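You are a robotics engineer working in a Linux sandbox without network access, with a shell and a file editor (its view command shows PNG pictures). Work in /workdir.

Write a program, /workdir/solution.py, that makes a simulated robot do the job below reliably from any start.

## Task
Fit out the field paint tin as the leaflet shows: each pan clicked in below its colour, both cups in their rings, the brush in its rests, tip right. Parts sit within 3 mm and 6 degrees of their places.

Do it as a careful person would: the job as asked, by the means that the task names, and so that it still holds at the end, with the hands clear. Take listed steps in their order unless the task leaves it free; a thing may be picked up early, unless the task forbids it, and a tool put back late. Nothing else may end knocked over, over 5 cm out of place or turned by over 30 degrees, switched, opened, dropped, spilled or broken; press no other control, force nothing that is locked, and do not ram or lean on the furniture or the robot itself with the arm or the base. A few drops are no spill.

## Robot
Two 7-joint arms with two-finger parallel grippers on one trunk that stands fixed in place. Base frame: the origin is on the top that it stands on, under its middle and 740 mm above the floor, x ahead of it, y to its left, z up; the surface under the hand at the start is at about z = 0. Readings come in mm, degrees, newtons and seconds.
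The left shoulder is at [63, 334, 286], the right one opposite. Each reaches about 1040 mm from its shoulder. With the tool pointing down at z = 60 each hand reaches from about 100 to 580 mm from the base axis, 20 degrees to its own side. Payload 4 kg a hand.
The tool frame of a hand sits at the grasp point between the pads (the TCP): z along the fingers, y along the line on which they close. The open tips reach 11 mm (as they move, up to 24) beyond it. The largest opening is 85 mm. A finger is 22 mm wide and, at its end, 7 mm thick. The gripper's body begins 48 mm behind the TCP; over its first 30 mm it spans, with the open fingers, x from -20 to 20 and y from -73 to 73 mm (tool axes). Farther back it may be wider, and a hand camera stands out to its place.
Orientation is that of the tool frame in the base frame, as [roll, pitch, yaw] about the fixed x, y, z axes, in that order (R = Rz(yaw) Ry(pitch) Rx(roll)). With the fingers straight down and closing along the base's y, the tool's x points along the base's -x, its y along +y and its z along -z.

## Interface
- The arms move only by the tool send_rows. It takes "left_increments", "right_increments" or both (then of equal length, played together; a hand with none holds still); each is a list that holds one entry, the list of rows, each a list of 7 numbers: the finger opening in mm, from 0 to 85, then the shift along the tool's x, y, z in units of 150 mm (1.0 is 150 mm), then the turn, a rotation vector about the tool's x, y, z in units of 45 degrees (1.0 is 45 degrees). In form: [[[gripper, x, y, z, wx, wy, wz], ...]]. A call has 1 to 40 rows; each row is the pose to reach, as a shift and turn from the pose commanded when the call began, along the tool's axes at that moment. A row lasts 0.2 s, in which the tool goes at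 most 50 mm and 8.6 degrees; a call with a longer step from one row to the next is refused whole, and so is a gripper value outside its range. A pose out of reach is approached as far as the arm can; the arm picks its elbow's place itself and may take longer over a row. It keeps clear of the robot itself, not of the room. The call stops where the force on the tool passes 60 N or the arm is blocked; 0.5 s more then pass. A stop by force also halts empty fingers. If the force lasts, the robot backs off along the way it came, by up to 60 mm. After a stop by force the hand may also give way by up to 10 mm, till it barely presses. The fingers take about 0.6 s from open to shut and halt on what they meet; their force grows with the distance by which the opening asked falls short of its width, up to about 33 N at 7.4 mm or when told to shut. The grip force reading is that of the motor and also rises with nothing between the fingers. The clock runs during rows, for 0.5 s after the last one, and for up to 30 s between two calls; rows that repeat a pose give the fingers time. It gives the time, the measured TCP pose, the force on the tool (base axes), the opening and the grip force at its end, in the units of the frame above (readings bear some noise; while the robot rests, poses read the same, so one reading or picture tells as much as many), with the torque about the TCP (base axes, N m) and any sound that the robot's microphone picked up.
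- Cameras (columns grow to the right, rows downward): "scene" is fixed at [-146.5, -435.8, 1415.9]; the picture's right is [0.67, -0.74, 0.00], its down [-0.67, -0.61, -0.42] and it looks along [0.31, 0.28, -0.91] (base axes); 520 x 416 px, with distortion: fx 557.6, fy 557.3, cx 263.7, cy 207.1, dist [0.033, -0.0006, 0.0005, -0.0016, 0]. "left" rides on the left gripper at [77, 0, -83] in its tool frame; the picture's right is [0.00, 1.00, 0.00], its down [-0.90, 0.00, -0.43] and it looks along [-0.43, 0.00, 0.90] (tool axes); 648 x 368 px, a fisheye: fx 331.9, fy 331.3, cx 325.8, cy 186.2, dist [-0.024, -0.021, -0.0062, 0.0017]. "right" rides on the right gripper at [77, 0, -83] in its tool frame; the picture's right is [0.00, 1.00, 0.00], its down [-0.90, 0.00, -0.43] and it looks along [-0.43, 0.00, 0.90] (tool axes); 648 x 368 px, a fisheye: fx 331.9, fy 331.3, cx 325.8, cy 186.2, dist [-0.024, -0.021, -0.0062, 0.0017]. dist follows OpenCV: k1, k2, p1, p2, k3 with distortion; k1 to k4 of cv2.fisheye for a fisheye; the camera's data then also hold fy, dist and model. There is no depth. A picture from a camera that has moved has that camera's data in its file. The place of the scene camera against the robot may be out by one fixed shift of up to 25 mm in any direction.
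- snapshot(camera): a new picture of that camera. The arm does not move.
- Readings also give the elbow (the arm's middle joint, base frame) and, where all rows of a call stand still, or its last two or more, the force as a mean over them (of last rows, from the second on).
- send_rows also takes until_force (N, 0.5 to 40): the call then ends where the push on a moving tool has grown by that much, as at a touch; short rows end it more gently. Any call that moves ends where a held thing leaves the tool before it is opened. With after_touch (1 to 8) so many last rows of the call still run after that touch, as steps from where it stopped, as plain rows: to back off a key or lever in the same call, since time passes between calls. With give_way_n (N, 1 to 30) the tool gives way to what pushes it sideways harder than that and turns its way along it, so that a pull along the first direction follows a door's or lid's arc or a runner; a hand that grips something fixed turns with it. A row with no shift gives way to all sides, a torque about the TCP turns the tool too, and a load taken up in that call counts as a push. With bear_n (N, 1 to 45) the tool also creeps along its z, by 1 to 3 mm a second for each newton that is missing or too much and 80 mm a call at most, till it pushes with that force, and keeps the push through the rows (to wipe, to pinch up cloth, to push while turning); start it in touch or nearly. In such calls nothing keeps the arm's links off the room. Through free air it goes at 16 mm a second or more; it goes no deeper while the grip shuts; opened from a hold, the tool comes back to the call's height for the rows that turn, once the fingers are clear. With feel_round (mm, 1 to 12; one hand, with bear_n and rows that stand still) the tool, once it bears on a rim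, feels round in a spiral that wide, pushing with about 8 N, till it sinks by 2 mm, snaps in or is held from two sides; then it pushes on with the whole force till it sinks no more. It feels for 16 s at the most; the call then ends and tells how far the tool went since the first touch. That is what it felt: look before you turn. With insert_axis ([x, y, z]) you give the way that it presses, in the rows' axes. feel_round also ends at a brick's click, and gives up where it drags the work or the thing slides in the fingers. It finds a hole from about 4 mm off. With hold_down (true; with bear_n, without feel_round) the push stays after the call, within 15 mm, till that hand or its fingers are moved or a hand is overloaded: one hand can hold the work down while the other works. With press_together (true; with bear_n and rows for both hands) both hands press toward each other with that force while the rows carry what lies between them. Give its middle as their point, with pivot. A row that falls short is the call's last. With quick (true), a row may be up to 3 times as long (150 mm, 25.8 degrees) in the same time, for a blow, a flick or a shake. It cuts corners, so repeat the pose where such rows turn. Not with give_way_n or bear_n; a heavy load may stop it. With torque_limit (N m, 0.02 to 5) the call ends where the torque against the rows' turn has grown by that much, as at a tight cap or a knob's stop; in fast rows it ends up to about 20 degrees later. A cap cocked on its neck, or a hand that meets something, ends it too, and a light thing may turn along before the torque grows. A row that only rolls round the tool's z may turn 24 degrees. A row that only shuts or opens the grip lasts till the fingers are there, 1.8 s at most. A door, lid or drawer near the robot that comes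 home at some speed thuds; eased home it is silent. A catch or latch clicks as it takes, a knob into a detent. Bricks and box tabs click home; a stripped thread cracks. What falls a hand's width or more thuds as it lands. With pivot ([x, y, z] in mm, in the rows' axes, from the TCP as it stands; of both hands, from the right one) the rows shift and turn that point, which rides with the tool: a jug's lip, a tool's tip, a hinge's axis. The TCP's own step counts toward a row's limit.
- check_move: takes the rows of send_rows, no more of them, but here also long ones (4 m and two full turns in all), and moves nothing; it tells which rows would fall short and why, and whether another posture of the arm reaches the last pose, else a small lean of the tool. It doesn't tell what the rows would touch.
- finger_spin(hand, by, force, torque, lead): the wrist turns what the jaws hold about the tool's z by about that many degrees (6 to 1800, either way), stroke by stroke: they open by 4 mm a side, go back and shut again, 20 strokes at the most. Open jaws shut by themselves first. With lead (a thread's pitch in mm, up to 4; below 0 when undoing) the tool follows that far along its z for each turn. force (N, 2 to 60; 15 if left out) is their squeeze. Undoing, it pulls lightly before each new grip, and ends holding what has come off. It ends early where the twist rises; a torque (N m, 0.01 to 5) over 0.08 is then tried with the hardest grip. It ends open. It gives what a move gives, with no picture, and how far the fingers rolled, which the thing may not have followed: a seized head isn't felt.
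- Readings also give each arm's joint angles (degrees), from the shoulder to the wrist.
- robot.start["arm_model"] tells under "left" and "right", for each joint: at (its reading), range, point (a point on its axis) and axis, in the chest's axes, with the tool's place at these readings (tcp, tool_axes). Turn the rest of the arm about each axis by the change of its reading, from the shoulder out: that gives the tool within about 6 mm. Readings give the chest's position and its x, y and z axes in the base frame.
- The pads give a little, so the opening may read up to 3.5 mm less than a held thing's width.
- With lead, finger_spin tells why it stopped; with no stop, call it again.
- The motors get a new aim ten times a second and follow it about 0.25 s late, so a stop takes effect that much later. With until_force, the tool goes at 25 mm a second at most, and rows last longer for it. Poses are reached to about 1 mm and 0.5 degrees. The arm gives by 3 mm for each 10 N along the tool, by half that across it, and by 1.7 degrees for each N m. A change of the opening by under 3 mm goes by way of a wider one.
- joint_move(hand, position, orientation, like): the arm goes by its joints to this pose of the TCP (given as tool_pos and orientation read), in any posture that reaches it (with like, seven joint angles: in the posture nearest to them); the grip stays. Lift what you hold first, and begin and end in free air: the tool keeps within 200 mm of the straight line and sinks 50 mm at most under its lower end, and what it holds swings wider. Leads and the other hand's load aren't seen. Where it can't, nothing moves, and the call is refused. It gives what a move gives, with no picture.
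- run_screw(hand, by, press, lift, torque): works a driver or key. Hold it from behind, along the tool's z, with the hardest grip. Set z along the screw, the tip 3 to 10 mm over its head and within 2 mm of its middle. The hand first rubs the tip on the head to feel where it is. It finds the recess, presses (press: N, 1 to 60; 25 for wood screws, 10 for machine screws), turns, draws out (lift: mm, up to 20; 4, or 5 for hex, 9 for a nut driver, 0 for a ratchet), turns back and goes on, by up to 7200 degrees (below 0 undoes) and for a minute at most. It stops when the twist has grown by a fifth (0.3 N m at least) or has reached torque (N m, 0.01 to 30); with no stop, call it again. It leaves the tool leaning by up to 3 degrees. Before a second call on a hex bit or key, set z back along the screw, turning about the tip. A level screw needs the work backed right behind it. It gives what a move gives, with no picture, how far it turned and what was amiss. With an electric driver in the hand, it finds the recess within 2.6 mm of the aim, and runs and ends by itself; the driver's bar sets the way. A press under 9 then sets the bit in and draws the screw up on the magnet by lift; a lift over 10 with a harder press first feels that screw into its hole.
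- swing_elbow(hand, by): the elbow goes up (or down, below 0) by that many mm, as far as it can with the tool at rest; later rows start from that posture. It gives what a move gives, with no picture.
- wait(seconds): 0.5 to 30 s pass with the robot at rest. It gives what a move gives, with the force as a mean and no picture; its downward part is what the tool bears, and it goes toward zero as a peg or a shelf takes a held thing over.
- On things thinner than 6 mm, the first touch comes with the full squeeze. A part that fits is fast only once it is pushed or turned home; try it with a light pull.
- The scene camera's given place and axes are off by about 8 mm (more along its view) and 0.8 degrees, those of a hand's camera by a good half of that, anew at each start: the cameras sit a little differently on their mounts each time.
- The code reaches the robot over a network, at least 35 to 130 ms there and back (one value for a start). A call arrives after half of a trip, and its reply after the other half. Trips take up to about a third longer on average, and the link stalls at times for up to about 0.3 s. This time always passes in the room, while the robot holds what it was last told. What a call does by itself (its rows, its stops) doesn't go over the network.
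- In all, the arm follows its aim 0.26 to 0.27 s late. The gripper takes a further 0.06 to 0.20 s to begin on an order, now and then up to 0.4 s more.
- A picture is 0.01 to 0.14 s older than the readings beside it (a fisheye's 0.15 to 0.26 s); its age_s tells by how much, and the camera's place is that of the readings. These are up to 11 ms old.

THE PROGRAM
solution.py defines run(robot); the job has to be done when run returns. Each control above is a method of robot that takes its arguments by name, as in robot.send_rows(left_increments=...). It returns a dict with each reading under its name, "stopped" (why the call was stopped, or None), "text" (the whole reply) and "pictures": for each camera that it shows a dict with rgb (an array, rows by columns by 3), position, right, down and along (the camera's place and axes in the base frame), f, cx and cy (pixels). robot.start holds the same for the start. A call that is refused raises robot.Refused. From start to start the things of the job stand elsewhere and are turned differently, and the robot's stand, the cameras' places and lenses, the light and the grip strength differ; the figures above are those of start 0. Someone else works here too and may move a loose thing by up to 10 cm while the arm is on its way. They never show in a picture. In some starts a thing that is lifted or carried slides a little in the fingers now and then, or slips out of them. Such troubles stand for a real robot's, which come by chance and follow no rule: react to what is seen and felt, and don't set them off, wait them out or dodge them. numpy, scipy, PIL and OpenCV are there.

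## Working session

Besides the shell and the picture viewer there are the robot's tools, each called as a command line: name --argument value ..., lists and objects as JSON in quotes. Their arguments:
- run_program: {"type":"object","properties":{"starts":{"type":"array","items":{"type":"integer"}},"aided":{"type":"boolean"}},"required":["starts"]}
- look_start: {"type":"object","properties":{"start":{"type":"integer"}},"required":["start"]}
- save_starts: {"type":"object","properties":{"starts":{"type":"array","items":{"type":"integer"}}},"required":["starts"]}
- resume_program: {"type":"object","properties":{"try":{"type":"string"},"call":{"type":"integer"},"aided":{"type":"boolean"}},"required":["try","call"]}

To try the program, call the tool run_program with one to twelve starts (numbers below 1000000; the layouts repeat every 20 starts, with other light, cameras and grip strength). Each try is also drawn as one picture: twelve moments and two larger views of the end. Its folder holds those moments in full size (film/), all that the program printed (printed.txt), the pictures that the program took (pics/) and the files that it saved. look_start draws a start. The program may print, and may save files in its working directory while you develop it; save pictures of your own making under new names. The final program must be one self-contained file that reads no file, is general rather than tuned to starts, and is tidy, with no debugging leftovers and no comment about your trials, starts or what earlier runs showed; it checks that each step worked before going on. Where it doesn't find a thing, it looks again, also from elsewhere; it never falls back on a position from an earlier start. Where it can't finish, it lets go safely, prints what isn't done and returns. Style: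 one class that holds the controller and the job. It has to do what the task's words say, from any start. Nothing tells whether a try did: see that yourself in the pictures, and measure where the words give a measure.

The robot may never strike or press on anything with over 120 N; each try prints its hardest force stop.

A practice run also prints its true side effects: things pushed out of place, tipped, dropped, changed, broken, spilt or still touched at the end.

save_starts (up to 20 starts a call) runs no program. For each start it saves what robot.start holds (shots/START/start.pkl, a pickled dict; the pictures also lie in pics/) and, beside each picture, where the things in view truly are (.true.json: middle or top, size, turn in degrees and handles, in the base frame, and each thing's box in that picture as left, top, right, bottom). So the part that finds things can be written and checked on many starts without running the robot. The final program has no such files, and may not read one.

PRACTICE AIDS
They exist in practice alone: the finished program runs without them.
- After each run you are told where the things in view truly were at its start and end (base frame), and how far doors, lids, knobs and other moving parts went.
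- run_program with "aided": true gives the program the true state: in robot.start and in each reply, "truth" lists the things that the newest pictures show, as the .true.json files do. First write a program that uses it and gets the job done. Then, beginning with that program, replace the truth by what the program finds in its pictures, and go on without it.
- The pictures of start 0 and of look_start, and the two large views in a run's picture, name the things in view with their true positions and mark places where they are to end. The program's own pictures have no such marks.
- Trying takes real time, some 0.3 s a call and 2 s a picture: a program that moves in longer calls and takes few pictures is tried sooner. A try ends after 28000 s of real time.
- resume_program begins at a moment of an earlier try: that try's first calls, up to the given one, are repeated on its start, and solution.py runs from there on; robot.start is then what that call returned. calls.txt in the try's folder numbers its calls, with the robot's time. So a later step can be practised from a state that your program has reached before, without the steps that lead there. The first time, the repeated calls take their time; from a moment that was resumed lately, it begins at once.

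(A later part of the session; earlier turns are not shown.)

```bash
cd /workdir; ls; ls src dev runs; cat build.sh; cat src/00_head.py
```

```text
build.sh
dev
pics
runs
shots
solution.py
src
start0
view
dev:
ba.py
ba2.py
base.py
cal5.pkl
cam.py
ev.py
fake.py
geo.py
geo2.py
geo3.py
geo4.py
geo5.py
kin.py
layouts.pkl
leaf.py
mont.py
mounts.pkl
rl.py
t2.py
t_cal.py
t_chart.py
t_det.py

runs:
002_start14
003_start3
004_start5
005_start5
006_start3
007_start102
007_start107
007_start108
007_start113
007_start114
007_start119

src:
00_head.py
10_arm.py
20_eye.py
30_fit.py
40_find.py
exp1.py
exp2.py
rec.py
#!/bin/sh
cd /workdir/src; cat [0-9][0-9]_*.py "$@" > ../solution.py
"""Fit out the field paint tin: nine pans below their colours, two cups, then the brush.

Lengths are in mm and angles in degrees. Poses are 4 x 4 matrices in the base frame. The tin's
frame lies on the table under the tin's middle, x toward the lid and y to the left.
"""
from types import SimpleNamespace as Record

import cv2
import numpy as np
from scipy.optimize import least_squares, linear_sum_assignment
from scipy.spatial.transform import Rotation

HANDS = ("left", "right")
X, Y, Z = np.eye(3)

# The tin and its surroundings, in the tin's frame.
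BOARD_TOP, TIN_FLOOR, RAIL_TOP = 18.0, 22.0, 26.0
BOARD = (-125.0, 205.0, -380.0, 380.0)
PITCH, BAY_X = 26.0, 16.0
CHART, SWATCH = np.array([96.0, 0.0, 28.7]), (46.5, 20.4)
RING_Y, BRUSH_REST = 158.3, 24.0
DEBUG = False
BRUSH_PLACE = np.array([-34.0, -11.5, 30.0])
FIXTURES = [  # boxes as x, y and z ranges
    (-900, 900, -1500, 1500, -100, 0),  # table
    (*BOARD, 0, BOARD_TOP),
    (-58, 58, -126, 126, 0, TIN_FLOOR), (-5, 38, -119, 119, 0, RAIL_TOP),
    (-58, -54, -126, 126, 0, 34), (54, 64, -126, 126, 0, 34),  # the tin's and the lid's walls
    (-58, 178, 122, 126, 0, 34), (-58, 178, -126, -122, 0, 34), (173, 180, -126, 126, 0, 34),
    (60, 178, -126, 126, 0, CHART[2]),
    (-43, -25, 41, 49, 0, 32), (-43, -25, -34, -26, 0, 32),  # the brush's rests
    (-24, 24, 126, 187, 0, 30), (-24, 24, -187, -126, 0, 30),  # rings
    (-66, -58, -40, 40, 0, 26), (-66, -40, 110, 135, 0, 26), (-66, -40, -135, -110, 0, 26),
    (30, 60, 126, 135, 0, 26), (30, 60, -135, -126, 0, 26),  # cleats
    *[(x - 5, x + 5, -245, -205, 0, 25) for x in (-15, 70)],  # the brush's stand
    *[(x - 5, x + 5, -235, -215, 0, 35) for x in (-15, 70)],
    *[(218 + 0.48 * z, 450, 60, 570, 0, z + 28) for z in range(0, 270, 28)],  # leaflet
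    (220, 450, -720, 0, 0, 125),  # trays
    (445, 900, -1500, 1500, 0, 2000), (-900, 900, 618, 900, 0, 2000),  # room walls
]
TRUNK = [((0, 0, 0), (0, 0, 20), 52), ((-90, 0, 98), (48, 0, 98), 34),  # capsules, base frame
         ((0, 0, 100), (-140, 0, 760), 24), ((-140, 0, 760), (-140, 0, 900), 130)]

# The parts. A pan's and a cup's z is up, a pan's y its length; the brush's x points to its tip.
HALF = {"pan": np.array([11.0, 18.0, 7.0]), "cup": np.array([20.0, 20.0, 17.0]),
        "brush": np.array([76.5, 6.0, 6.0])}

PAINT, CUP_BORE = np.array([9.7, 16.7]), 17.8
FERRULE = (35.5, 52.5)
BRUSH_RADII = ((-72, 24, 35.5, 54, 60, 75), (6, 6, 4.4, 3.6, 4, 0.6))

# The hand camera in the tool's frame.
LENS, SIGHT = np.array([77.0, 0.0, -83.0]), np.array([-0.43, 0.0, 0.903])


def turn(axis, angle):
    return Rotation.from_rotvec(np.multiply(axis, angle), degrees=True).as_matrix()


def pose(position=(0, 0, 0), axes=np.eye(3)):
    result = np.eye(4)
    result[:3, :3], result[:3, 3] = axes, position
    return result


def apply(frame, points):
    return np.asarray(points, float) @ frame[:3, :3].T + frame[:3, 3]


def shifted(frame, shift):
    return pose(shift) @ frame


def unit(vectors):
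    return vectors / (np.linalg.norm(vectors, axis=-1, keepdims=True) + 1e-12)


def heading(vector):
    return np.degrees(np.arctan2(vector[1], vector[0]))


def angle_between(a, b):
    return np.degrees(Rotation.from_matrix(a[:3, :3].T @ b[:3, :3]).magnitude())


def distance(a, b):
    return np.linalg.norm(a[:3, 3] - b[:3, 3])


def pointing_down(yaw, lean=0.0):
    """Tool axes with the camera on the side `yaw`; a positive lean raises the camera."""
    return turn(Z, yaw) @ turn(Y, -lean) @ np.diag([1.0, -1.0, -1.0])


def tip_reach(opening):
    """How far the fingertips stand beyond the TCP; the fingers swing on 57.5 mm links."""
    return np.sqrt(57.5 ** 2 - (opening / 2 - 5.5) ** 2) - 33.2


def nudged(frame, changes):
    """Poses that differ from one by rows of a shift and a turn, both along the base's axes."""
    changes = np.atleast_2d(changes)
    result = np.tile(frame, (len(changes), 1, 1))
    result[:, :3, :3] = turn(changes[:, 3:], 1) @ frame[:3, :3]
    result[:, :3, 3] += changes[:, :3]
    return result


def sample(image, pixels):
    flat = np.asarray(pixels, np.float32).reshape(-1, pixels.shape[-2], 2)
    values = cv2.remap(image, flat, None, cv2.INTER_LINEAR, borderMode=cv2.BORDER_REPLICATE)
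    return values.reshape(pixels.shape[:-1] + image.shape[2:])


def rectangle_edges(middle, u, v, white_inside, spacing=5.0):
    """Rows of (point, step along the edge, way to the whiter side, the face's normal, printed)."""
    normal, rows = unit(np.cross(u, v)), []
    for out, along in ((u, v), (-u, v), (v, u), (-v, u)):
        count = max(2, round(2 * np.linalg.norm(along) / spacing))
        for share in np.linspace(-0.8, 0.8, count):
            rows.append([*(middle + out + share * along), *(2 * along / count),
                         *unit(-out if white_inside else out), *normal, not white_inside])
    return rows


def circle_edges(height, radius, white_inside):
    ways = turn(Z, np.arange(0, 360, 15.0)[:, None]) @ X
    return [[*(radius * way + height * Z), *np.cross(Z, way) * radius * np.radians(15),
             *(-way if white_inside else way), *np.sign(height) * Z, height > 0] for way in ways]


def edge_models():
    """The edges that are fixed on each thing, as the pictures show them."""
    x, y, z = np.diag(HALF["pan"])
    pan = rectangle_edges(z, PAINT[0] * X, PAINT[1] * Y, False)
    for middle, u, v in ((z, x, y), (-z, y, x), (x, y, z), (-x, z, y), (y, z, x), (-y, x, z)):
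        pan += rectangle_edges(middle, u, v, True)
    radius, _, top = HALF["cup"]
    cup = circle_edges(top, radius, True) + circle_edges(top, CUP_BORE, False) \
        + circle_edges(-top, radius, True)
    chart = [row for k in range(9) for row in rectangle_edges(
        CHART + (4 - k) * PITCH * Y, SWATCH[0] / 2 * X, SWATCH[1] / 2 * Y, False)]
    return {"pan": np.array(pan), "cup": np.array(cup), "tin": np.array(chart), "brush": np.zeros((0, 13))}


def stances(kind, leaning):
    """The ways in which a part may lie, each with its lowest point at height 0."""
    yaws = turn(Z, np.arange(0, 360, 3.0 if kind == "brush" else 10.0)[:, None])
    if kind == "brush":
        return np.array([pose(axes @ X * along + 6 * Z, axes @ turn(Y, tilt)) for axes in yaws
                         for along in range(-56, 57, 8) for tilt in ((-6, 6) if leaning else (0,))])
    tilts = [tilt for tilt in range(0, 181, 15) if (tilt % 90 != 0) == leaning]
    rows = []
    for tilt in tilts:
        for axis in (X, Y) if kind == "pan" and tilt % 180 else (X,):
            axes = turn(axis, tilt)
            depth = np.abs(axes[2]) @ HALF[kind]
            count = 36 if tilt % 180 else 18 if kind == "pan" else 1
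            rows += [pose(depth * Z, yaw @ axes) for yaw in yaws[:count]]
    return np.array(rows)


def box_points(half, spacing):
    grid = np.meshgrid(*[np.linspace(-h, h, 2 + int(2 * h / spacing)) for h in half])
    return np.stack(grid, -1).reshape(-1, 3)


def spheres_at(points, radius=0.0):
    return np.column_stack([points, np.broadcast_to(radius, len(points))])


class PaintTinJob:
    """The controller of both arms and the job that they do."""

    def __init__(self, robot):
        self.robot = robot
        self.state = robot.start
        self.arms = {hand: self.arm_model(hand) for hand in HANDS}
        self.aim = {hand: self.measured(hand) for hand in HANDS}
        self.opening = {hand: min(85.0, self.state[hand + "_opening"]) for hand in HANDS}
        self.held = dict.fromkeys(HANDS)
        self.mount = {hand: np.zeros(6) for hand in HANDS}
        self.white = {hand: np.ones(3, np.float32) for hand in HANDS}
        self.models = edge_models()
        self.stances = {(kind, leaning): stances(kind, leaning) for kind in HALF for leaning in (False, True)}
        self.tin = None
        self.parts = []
```

```bash
cd /workdir; cat src/10_arm.py src/20_eye.py
```

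```text
    # ------------------------------------------------------------------ arm geometry

    def arm_model(self, hand):
        """The arm's joint axes, and what the closed-form posture needs of its upright stance."""
        given = self.robot.start["arm_model"][hand]
        chest = pose(self.state["chest position"], np.array(self.state["chest axes"]).T)
        arm = Record(at=np.array(given["at"]), limits=np.array(given["range"]),
                     points=apply(chest, given["point"]),
                     axes=unit(np.array(given["axis"]) @ chest[:3, :3].T),
                     tool=chest @ pose(given["tcp"], np.array(given["tool_axes"]).T))
        tools, points, axes = self.forward(arm, np.zeros((1, 7)))
        arm.upright = tools[0, :3, :3]
        arm.signs = np.sign(axes[0] @ (Y + Z))
        arm.shoulder = np.append(points[0, 0, :2], points[0, 1, 2])
        arm.upper, arm.fore = np.diff(points[0, [1, 3, 5], 2])
        arm.hand = tools[0, 2, 3] - points[0, 5, 2]
        return arm

    @staticmethod
    def forward(arm, postures):
        """Tool poses, joint points and joint axes for rows of joint angles."""
        frames = np.tile(np.eye(4), (len(postures), 1, 1))
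        points, axes = [], []
        for k, (point, axis) in enumerate(zip(arm.points, arm.axes)):
            points.append(frames[:, :3, :3] @ point + frames[:, :3, 3])
            axes.append(frames[:, :3, :3] @ axis)
            step = np.tile(np.eye(4), (len(postures), 1, 1))
            step[:, :3, :3] = turn(axis, (postures[:, k] - arm.at[k])[:, None])
            step[:, :3, 3] = point - step[:, :3, :3] @ point
            frames = frames @ step
        return frames @ arm.tool, np.stack(points, 1), np.stack(axes, 1)

    def solve_posture(self, hand, target, swivel):
        """Joint angles for a tool pose with the third joint at `swivel`, or None."""
        arm = self.arms[hand]
        wrist = target[:3, 3] - arm.hand * target[:3, 2] - arm.shoulder
        for _ in range(2):
            cos_elbow = (wrist @ wrist - arm.upper ** 2 - arm.fore ** 2) / (2 * arm.upper * arm.fore)
            if abs(cos_elbow) >= 1:
                return None
            elbow = np.degrees(np.arccos(cos_elbow))
            bend = turn(Z, swivel) @ turn(Y, elbow)
            reach = arm.upper * Z + arm.fore * bend[:, 2]
            outward = reach[0] ** 2 + reach[2] ** 2 - wrist[2] ** 2
            if outward <= 0:
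                return None
            outward = np.sqrt(outward)
            lift = heading((wrist[2], outward)) - heading((reach[2], reach[0]))
            pan = heading(wrist) - heading((outward, reach[1]))
            rest = (turn(Z, pan) @ turn(Y, lift) @ bend).T @ target[:3, :3] @ arm.upright.T
            roll, pitch = heading(rest[:, 2]), np.degrees(np.arccos(np.clip(rest[2, 2], -1, 1)))
            spin = heading((-rest[2, 0], rest[2, 1]))
            angles = np.array([pan, lift, swivel, elbow, roll, pitch, spin]) * arm.signs
            angles = (angles + 180) % 360 - 180
            wrist = wrist + target[:3, 3] - self.forward(arm, angles[None])[0][0, :3, 3]
        return angles

    def limit_room(self, hand, angles):
        """Degrees left to the nearest joint limit; the elbow may come closer than the rest."""
        low, high = self.arms[hand].limits.T
        return np.min(np.minimum(angles - low, high - angles) * [1, 1, 1, 4, 1, 1.5, 1])

    def posture(self, hand, target, swivels=(0, 25, -25, 50, -50)):
        """An elbow-up posture for a tool pose, off the limits and off the room, or None."""
        for swivel in swivels:
            angles = self.solve_posture(hand, target, swivel)
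            if angles is not None and self.limit_room(hand, angles) > 12 \
                    and self.arm_clearance(hand, angles[None]) > 10:
                return angles
        return None

    # ------------------------------------------------------------------ clearances

    @staticmethod
    def finger_points(opening):
        half, tip = opening / 2, tip_reach(opening)
        rows = [(x, y, z) for x in (-11, -5.5, 0, 5.5, 11) for y in (0, 7.5) for z in (0, 6, 13, 21, 30)]
        rows += [(x, y, z) for x in (-8, 8) for y, z in ((11, 20), (16, 28))]
        rows += [(x, y, z) for x, y, z in ((-20, 12, 42), (20, 12, 42), (-14, 31, 44), (14, 31, 44))]
        return np.array([(x, side * (half + y), tip - z, 0) for x, y, z in rows for side in (-1, 1)])

    @staticmethod
    def hand_spheres(opening):
        """The gripper's body, the camera and the wrist as (x, y, z, radius) in the tool's frame."""
        span = max(42.0, opening / 2 + 11)
        return np.array([(0, y * span, z, 21) for y in (-1, -0.5, 0, 0.5, 1) for z in (-62, -80)]
                        + [(0, 0, z, 40) for z in (-105, -135)]
                        + [(0, 0, z, 42) for z in (-175, -215, -260)]
                        + [(80, 0, -88, 23), (62, 0, -120, 20)]
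                        + [(55, y, -165, 28) for y in (-26, 0, 26)], float)

    def boxes(self, skip=None, parts=None):
        """Fixtures and loose parts as (to box frames, half sizes)."""
        ranges = np.array(FIXTURES, float).reshape(-1, 3, 2)
        frames = [self.tin @ pose(middle) for middle in ranges.mean(2)]
        halves = list(np.diff(ranges)[..., 0] / 2)
        for part in self.parts if parts is None else parts:
            if part is not skip and part.pose is not None:
                frames.append(part.pose)
                halves.append(HALF[part.kind])
        return np.linalg.inv(frames), np.array(halves)

    @staticmethod
    def box_clearance(spheres, boxes):
        inverses, halves = boxes
        local = spheres[:, :3] @ inverses[:, :3, :3].transpose(0, 2, 1) + inverses[:, None, :3, 3]
        excess = np.abs(local) - halves[:, None]
        gap = np.linalg.norm(np.maximum(excess, 0), axis=2) + np.minimum(excess.max(2), 0)
        return (gap - spheres[:, 3]).min()

    @staticmethod
    def capsule_clearance(spheres, capsules):
        least = np.inf
        for start, end, radius in capsules:
            along, offset = np.subtract(end, start), spheres[:, :3] - start
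            share = np.clip(offset @ along / (along @ along), 0, 1)
            gap = np.linalg.norm(offset - share[:, None] * along, axis=1) - spheres[:, 3]
            least = min(least, gap.min() - radius)
        return least

    def robot_capsules(self, hand):
        """The trunk, both arms' bases and the other arm."""
        capsules = list(TRUNK)
        for arm in self.arms.values():
            capsules += [(arm.shoulder * (X + Y), arm.shoulder, 49),
                         (arm.shoulder - 30 * Z, arm.shoulder, 80)]
        other = self.other(hand)
        tools, points, _ = self.forward(self.arms[other], self.angles(other)[None])
        chain = [*points[0, [1, 3, 5]], tools[0, :3, 3]]
        return capsules + [(a, b, radius) for a, b, radius in zip(chain, chain[1:], (60, 60, 95))]

    @staticmethod
    def placed(spheres, tools):
        tools = np.reshape(tools, (-1, 4, 4))
        centres = spheres[:, :3] @ tools[:, :3, :3].transpose(0, 2, 1) + tools[:, None, :3, 3]
        return np.column_stack([centres.reshape(-1, 3), np.tile(spheres[:, 3], len(tools))])

    def hand_clearance(self, hand, tools, opening, boxes):
        """The least gap between the hand at these poses and anything else; its body needs more."""
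        fingers = self.placed(self.finger_points(opening), tools)
        body = self.placed(self.hand_spheres(opening), tools)
        gap = min(self.box_clearance(fingers, boxes), self.box_clearance(body, boxes) - 3)
        return min(gap, self.capsule_clearance(np.vstack([fingers, body]), self.robot_capsules(hand)) - 6)

    def arm_clearance(self, hand, postures):
        """The least gap between the arm's links and the room or the rest of the robot."""
        tools, points, _ = self.forward(self.arms[hand], postures)
        shoulder, elbow, wrist = points[:, 1], points[:, 3], points[:, 5]
        links = [((shoulder + elbow) / 2, 50), (elbow, 72), ((elbow + wrist) / 2, 48), (wrist, 62)]
        spheres = np.vstack([np.column_stack([at, np.full(len(at), radius)]) for at, radius in links])
        capsules = self.robot_capsules(hand)
        gap = self.capsule_clearance(spheres, TRUNK + capsules[-3:])
        for tool, start, end in zip(tools, shoulder, elbow):
            body = self.placed(self.hand_spheres(self.opening[hand]), tool)
            gap = min(gap, self.capsule_clearance(body, [(start, end, 45)]))
        return gap if self.tin is None else min(gap, self.box_clearance(spheres, self.boxes()))

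    # ------------------------------------------------------------------ moving

    @staticmethod
    def other(hand):
        return HANDS[1 - HANDS.index(hand)]

    def measured(self, hand):
        axes = Rotation.from_euler("xyz", self.state[hand + "_orientation"], degrees=True)
        return pose(self.state[hand + "_tool_pos"], axes.as_matrix())

    def angles(self, hand):
        return np.array(self.state[hand + "_joint angles"])

    def rows_to(self, hand, target, opening, step):
        change = np.linalg.inv(self.aim[hand]) @ target
        shift, spin = change[:3, 3], Rotation.from_matrix(change[:3, :3]).as_rotvec(degrees=True)
        count = int(np.clip(np.ceil(max(np.linalg.norm(shift) / step, np.linalg.norm(spin) / 6)), 1, 36))
        return [[float(opening), *(shift * k / count / 150).tolist(), *(spin * k / count / 45).tolist()]
                for k in range(1, count + 1)]

    def slide(self, hand, target, step=20.0, rest=0, **options):
        """Move the tool in a straight line; True if nothing stopped it."""
        rows = self.rows_to(hand, target, self.opening[hand], step)
        start = self.aim[hand]
        self.state = self.robot.send_rows(**{hand + "_increments": [rows + rows[-1:] * rest]}, **options)
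        stopped, now = self.state["stopped"], self.measured(hand)
        if stopped and "row's line" in stopped and angle_between(start, target) < 0.5:
            way = unit(target[:3, 3] - start[:3, 3])
            self.aim[hand] = shifted(start, way * (way @ (now - start)[:3, 3]))
        elif stopped or "fell short" in self.state["text"] or "fall short" in self.state["text"]:
            self.aim[hand] = now
        else:
            self.aim[hand] = target
            return True
        return False

    def set_fingers(self, hand, opening):
        self.opening[hand] = opening
        self.slide(hand, self.aim[hand], rest=1)
        return self.state[hand + "_opening"]

    def reachable(self, hand, target):
        rows = self.rows_to(hand, target, self.opening[hand], 15)
        return "short" not in self.robot.check_move(**{hand + "_increments": [rows]})["text"]

    def way_is_clear(self, hand, start, end):
        """Whether the joints can run evenly from one posture to the other."""
        count = int(np.clip(np.abs(end - start).max() / 3, 6, 40))
        postures = np.linspace(start, end, count + 1)
        tools = self.forward(self.arms[hand], postures)[0]
        path = tools[:, :3, 3]
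        if np.linalg.norm(path - np.linspace(path[0], path[-1], count + 1), axis=1).max() > 150 \
                or path[:, 2].min() < path[[0, -1], 2].min() - 35:
            return False
        if self.arm_clearance(hand, postures[1:]) < min(8, self.arm_clearance(hand, postures[:1]) - 2):
            return False
        if self.tin is None:
            return True
        load = self.held[hand]
        boxes, opening = self.boxes(load and load.part), self.state[hand + "_opening"]

        def gap(poses):
            least = self.hand_clearance(hand, poses, opening, boxes)
            if load:
                least = min(least, self.box_clearance(self.placed(self.outline(load), poses), boxes))
            return least

        return gap(tools[1:-1]) > min(10, gap(tools[[0, -1]]) - 2)

    @staticmethod
    def outline(load):
        """Points round a held part, in the tool's frame."""
        half = HALF[load.part.kind]
        grid = np.meshgrid(*[np.linspace(-h, h, 2 + int(h / 8)) for h in half])
        points = apply(load.grip, np.stack(grid, -1).reshape(-1, 3))
        return np.column_stack([points, np.zeros(len(points))])

    def route(self, hand, target, goal):
        """Legs (pose, posture) to the target, over higher ground where the direct way is barred."""
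        here, start = self.aim[hand], self.angles(hand)
        if self.way_is_clear(hand, start, goal):
            return [(target, goal)]
        between = self.forward(self.arms[hand], np.array([(start + goal) / 2]))[0][0]
        home = self.home(hand)
        for rise in (30, 70, 130):
            up, over = shifted(here, rise * Z), shifted(target, rise * Z)
            middle = shifted(between, rise * Z)
            for stops in ([middle], [over], [up], [up, over], [up, middle, over],
                          [home], [up, home], [home, over], [up, home, over]):
                legs = [(stop, self.posture(hand, stop)) for stop in stops] + [(target, goal)]
                chain = [start] + [angles for _, angles in legs]
                if all(angles is not None for angles in chain) \
                        and all(self.way_is_clear(hand, a, b) for a, b in zip(chain, chain[1:])):
                    return legs
        return None

    def travel(self, hand, target):
        """Take the tool through free air to a pose, in the elbow-up posture; True if it got there."""
        goal = self.posture(hand, target)
        legs = goal is not None and self.route(hand, target, goal)
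        if not legs:
            return False
        for stop, angles in legs:
            orientation = Rotation.from_matrix(stop[:3, :3]).as_euler("xyz", degrees=True)
            try:
                self.state = self.robot.joint_move(hand=hand, position=stop[:3, 3].tolist(),
                                                   orientation=orientation.tolist(), like=angles.tolist())
            except self.robot.Refused as refusal:
                print("DBG refused", hand, stop[:3, 3].round(), refusal)
                return False
            now = self.measured(hand)
            if np.abs(self.angles(hand) - angles).max() > 15: print("DBG posture", angles.round(), self.angles(hand))
            if self.state["stopped"] or distance(now, stop) > 4:
                print("DBG travel stopped", self.state["stopped"], distance(now, stop))
                self.aim[hand] = now
                return False
            self.aim[hand] = stop
        return True

    def home(self, hand):
        """Where a hand waits: ahead of its own shoulder, clear of the tin and of the other arm."""
        side = np.sign(self.arms[hand].shoulder[1])
        return pose((370, side * (285 if side > 0 else 430), 230), pointing_down(-side * 45))


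    # ------------------------------------------------------------------ cameras

    def picture(self, hand, given):
        """A hand camera's picture with its lens, its given place and the tool's pose."""
        axes = Rotation.from_matrix(np.array([given["right"], given["down"], given["along"]]).T)
        return Record(hand=hand, rgb=given["rgb"].astype(np.float32), tool=self.measured(hand),
                      given=pose(given["position"], axes.as_matrix()), bend=np.array(given["dist"]),
                      focus=np.array([given["f"], given["fy"]]), middle=np.array([given["cx"], given["cy"]]),
                      opening=self.state[hand + "_opening"], robot=self.robot_capsules(hand))

    def snapshot(self, hand):
        self.slide(hand, self.aim[hand])
        return self.picture(hand, self.robot.snapshot(camera=hand)["pictures"][hand])

    def camera(self, picture, mount=None):
        """The camera's pose, corrected for how it sits on its mount."""
        mount = self.mount[picture.hand] if mount is None else mount
        return picture.given @ pose(mount[:3], turn(mount[3:], 1))

    def project(self, picture, points, mount=None):
        camera = self.camera(picture, mount)
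        local = (np.asarray(points, float) - camera[:3, 3]) @ camera[:3, :3]
        radius = np.hypot(local[..., 0], local[..., 1]) + 1e-9
        angle = np.minimum(np.arctan2(radius, local[..., 2]), 1.45)
        bent = angle * np.polyval([*picture.bend[::-1], 1], angle ** 2)
        return local[..., :2] * (bent / radius)[..., None] * picture.focus + picture.middle

    def rays(self, picture, pixels):
        offset = (np.asarray(pixels, float) - picture.middle) / picture.focus
        angle = bent = np.linalg.norm(offset, axis=-1, keepdims=True)
        for _ in range(8):
            angle = bent / np.polyval([*picture.bend[::-1], 1], np.minimum(angle, 1.3) ** 2)
        local = np.concatenate([unit(offset) * np.sin(angle), np.cos(angle)], -1)
        return local @ self.camera(picture)[:3, :3].T

    def at_height(self, picture, pixels, height):
        """Where the rays of these pixels meet a level plane."""
        origin, rays = self.camera(picture)[:3, 3], self.rays(picture, pixels)
        return origin + rays * ((height - origin[2]) / np.minimum(rays[..., 2], -1e-3))[..., None]

    def in_sight(self, camera, point, capsules):
        """Whether no part of the robot stands between a camera and a point."""
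        line = np.linspace(camera, point, 25)[1:-1]
        return self.capsule_clearance(np.column_stack([line, np.linspace(0, 12, 23)]), capsules) > 0

    def viewpoints(self, hand, point, reach, toward=-Z, yaw=None):
        """Tool poses that show a point from `reach` away, the best first."""
        start, found = self.angles(hand), []
        for lean in (25, 10, 40, -5, 55, 70):
            for turned in range(0, 360, 30) if yaw is None else np.add(yaw, (0, 15, -15, 30, -30)):
                axes = pointing_down(turned, lean)
                tool = pose(point - axes @ (LENS + reach * SIGHT), axes)
                angles = self.solve_posture(hand, tool, 0)
                if angles is not None:
                    cost = np.degrees(np.arccos(np.clip(axes @ SIGHT @ unit(toward), -1, 1)))
                    cost += np.abs(angles - start).max() / 8 if yaw is None else abs(turned - yaw)
                    found.append((cost, tool))
        load, capsules = self.held[hand], self.robot_capsules(hand)
        boxes = self.boxes(load and load.part)
        for _, tool in sorted(found, key=lambda entry: entry[0]):
            if self.in_sight(apply(tool, LENS), point, capsules) \
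                    and self.hand_clearance(hand, tool, self.opening[hand], boxes) > 12 \
                    and self.posture(hand, tool) is not None:
                yield tool

    def look(self, hand, point, reach, toward=-Z, yaw=None):
        """A picture of a point, or None where this hand can't get one."""
        for _, tool in zip(range(4), self.viewpoints(hand, point, reach, toward, yaw)):
            if self.travel(hand, tool):
                return self.snapshot(hand)
        return None
```

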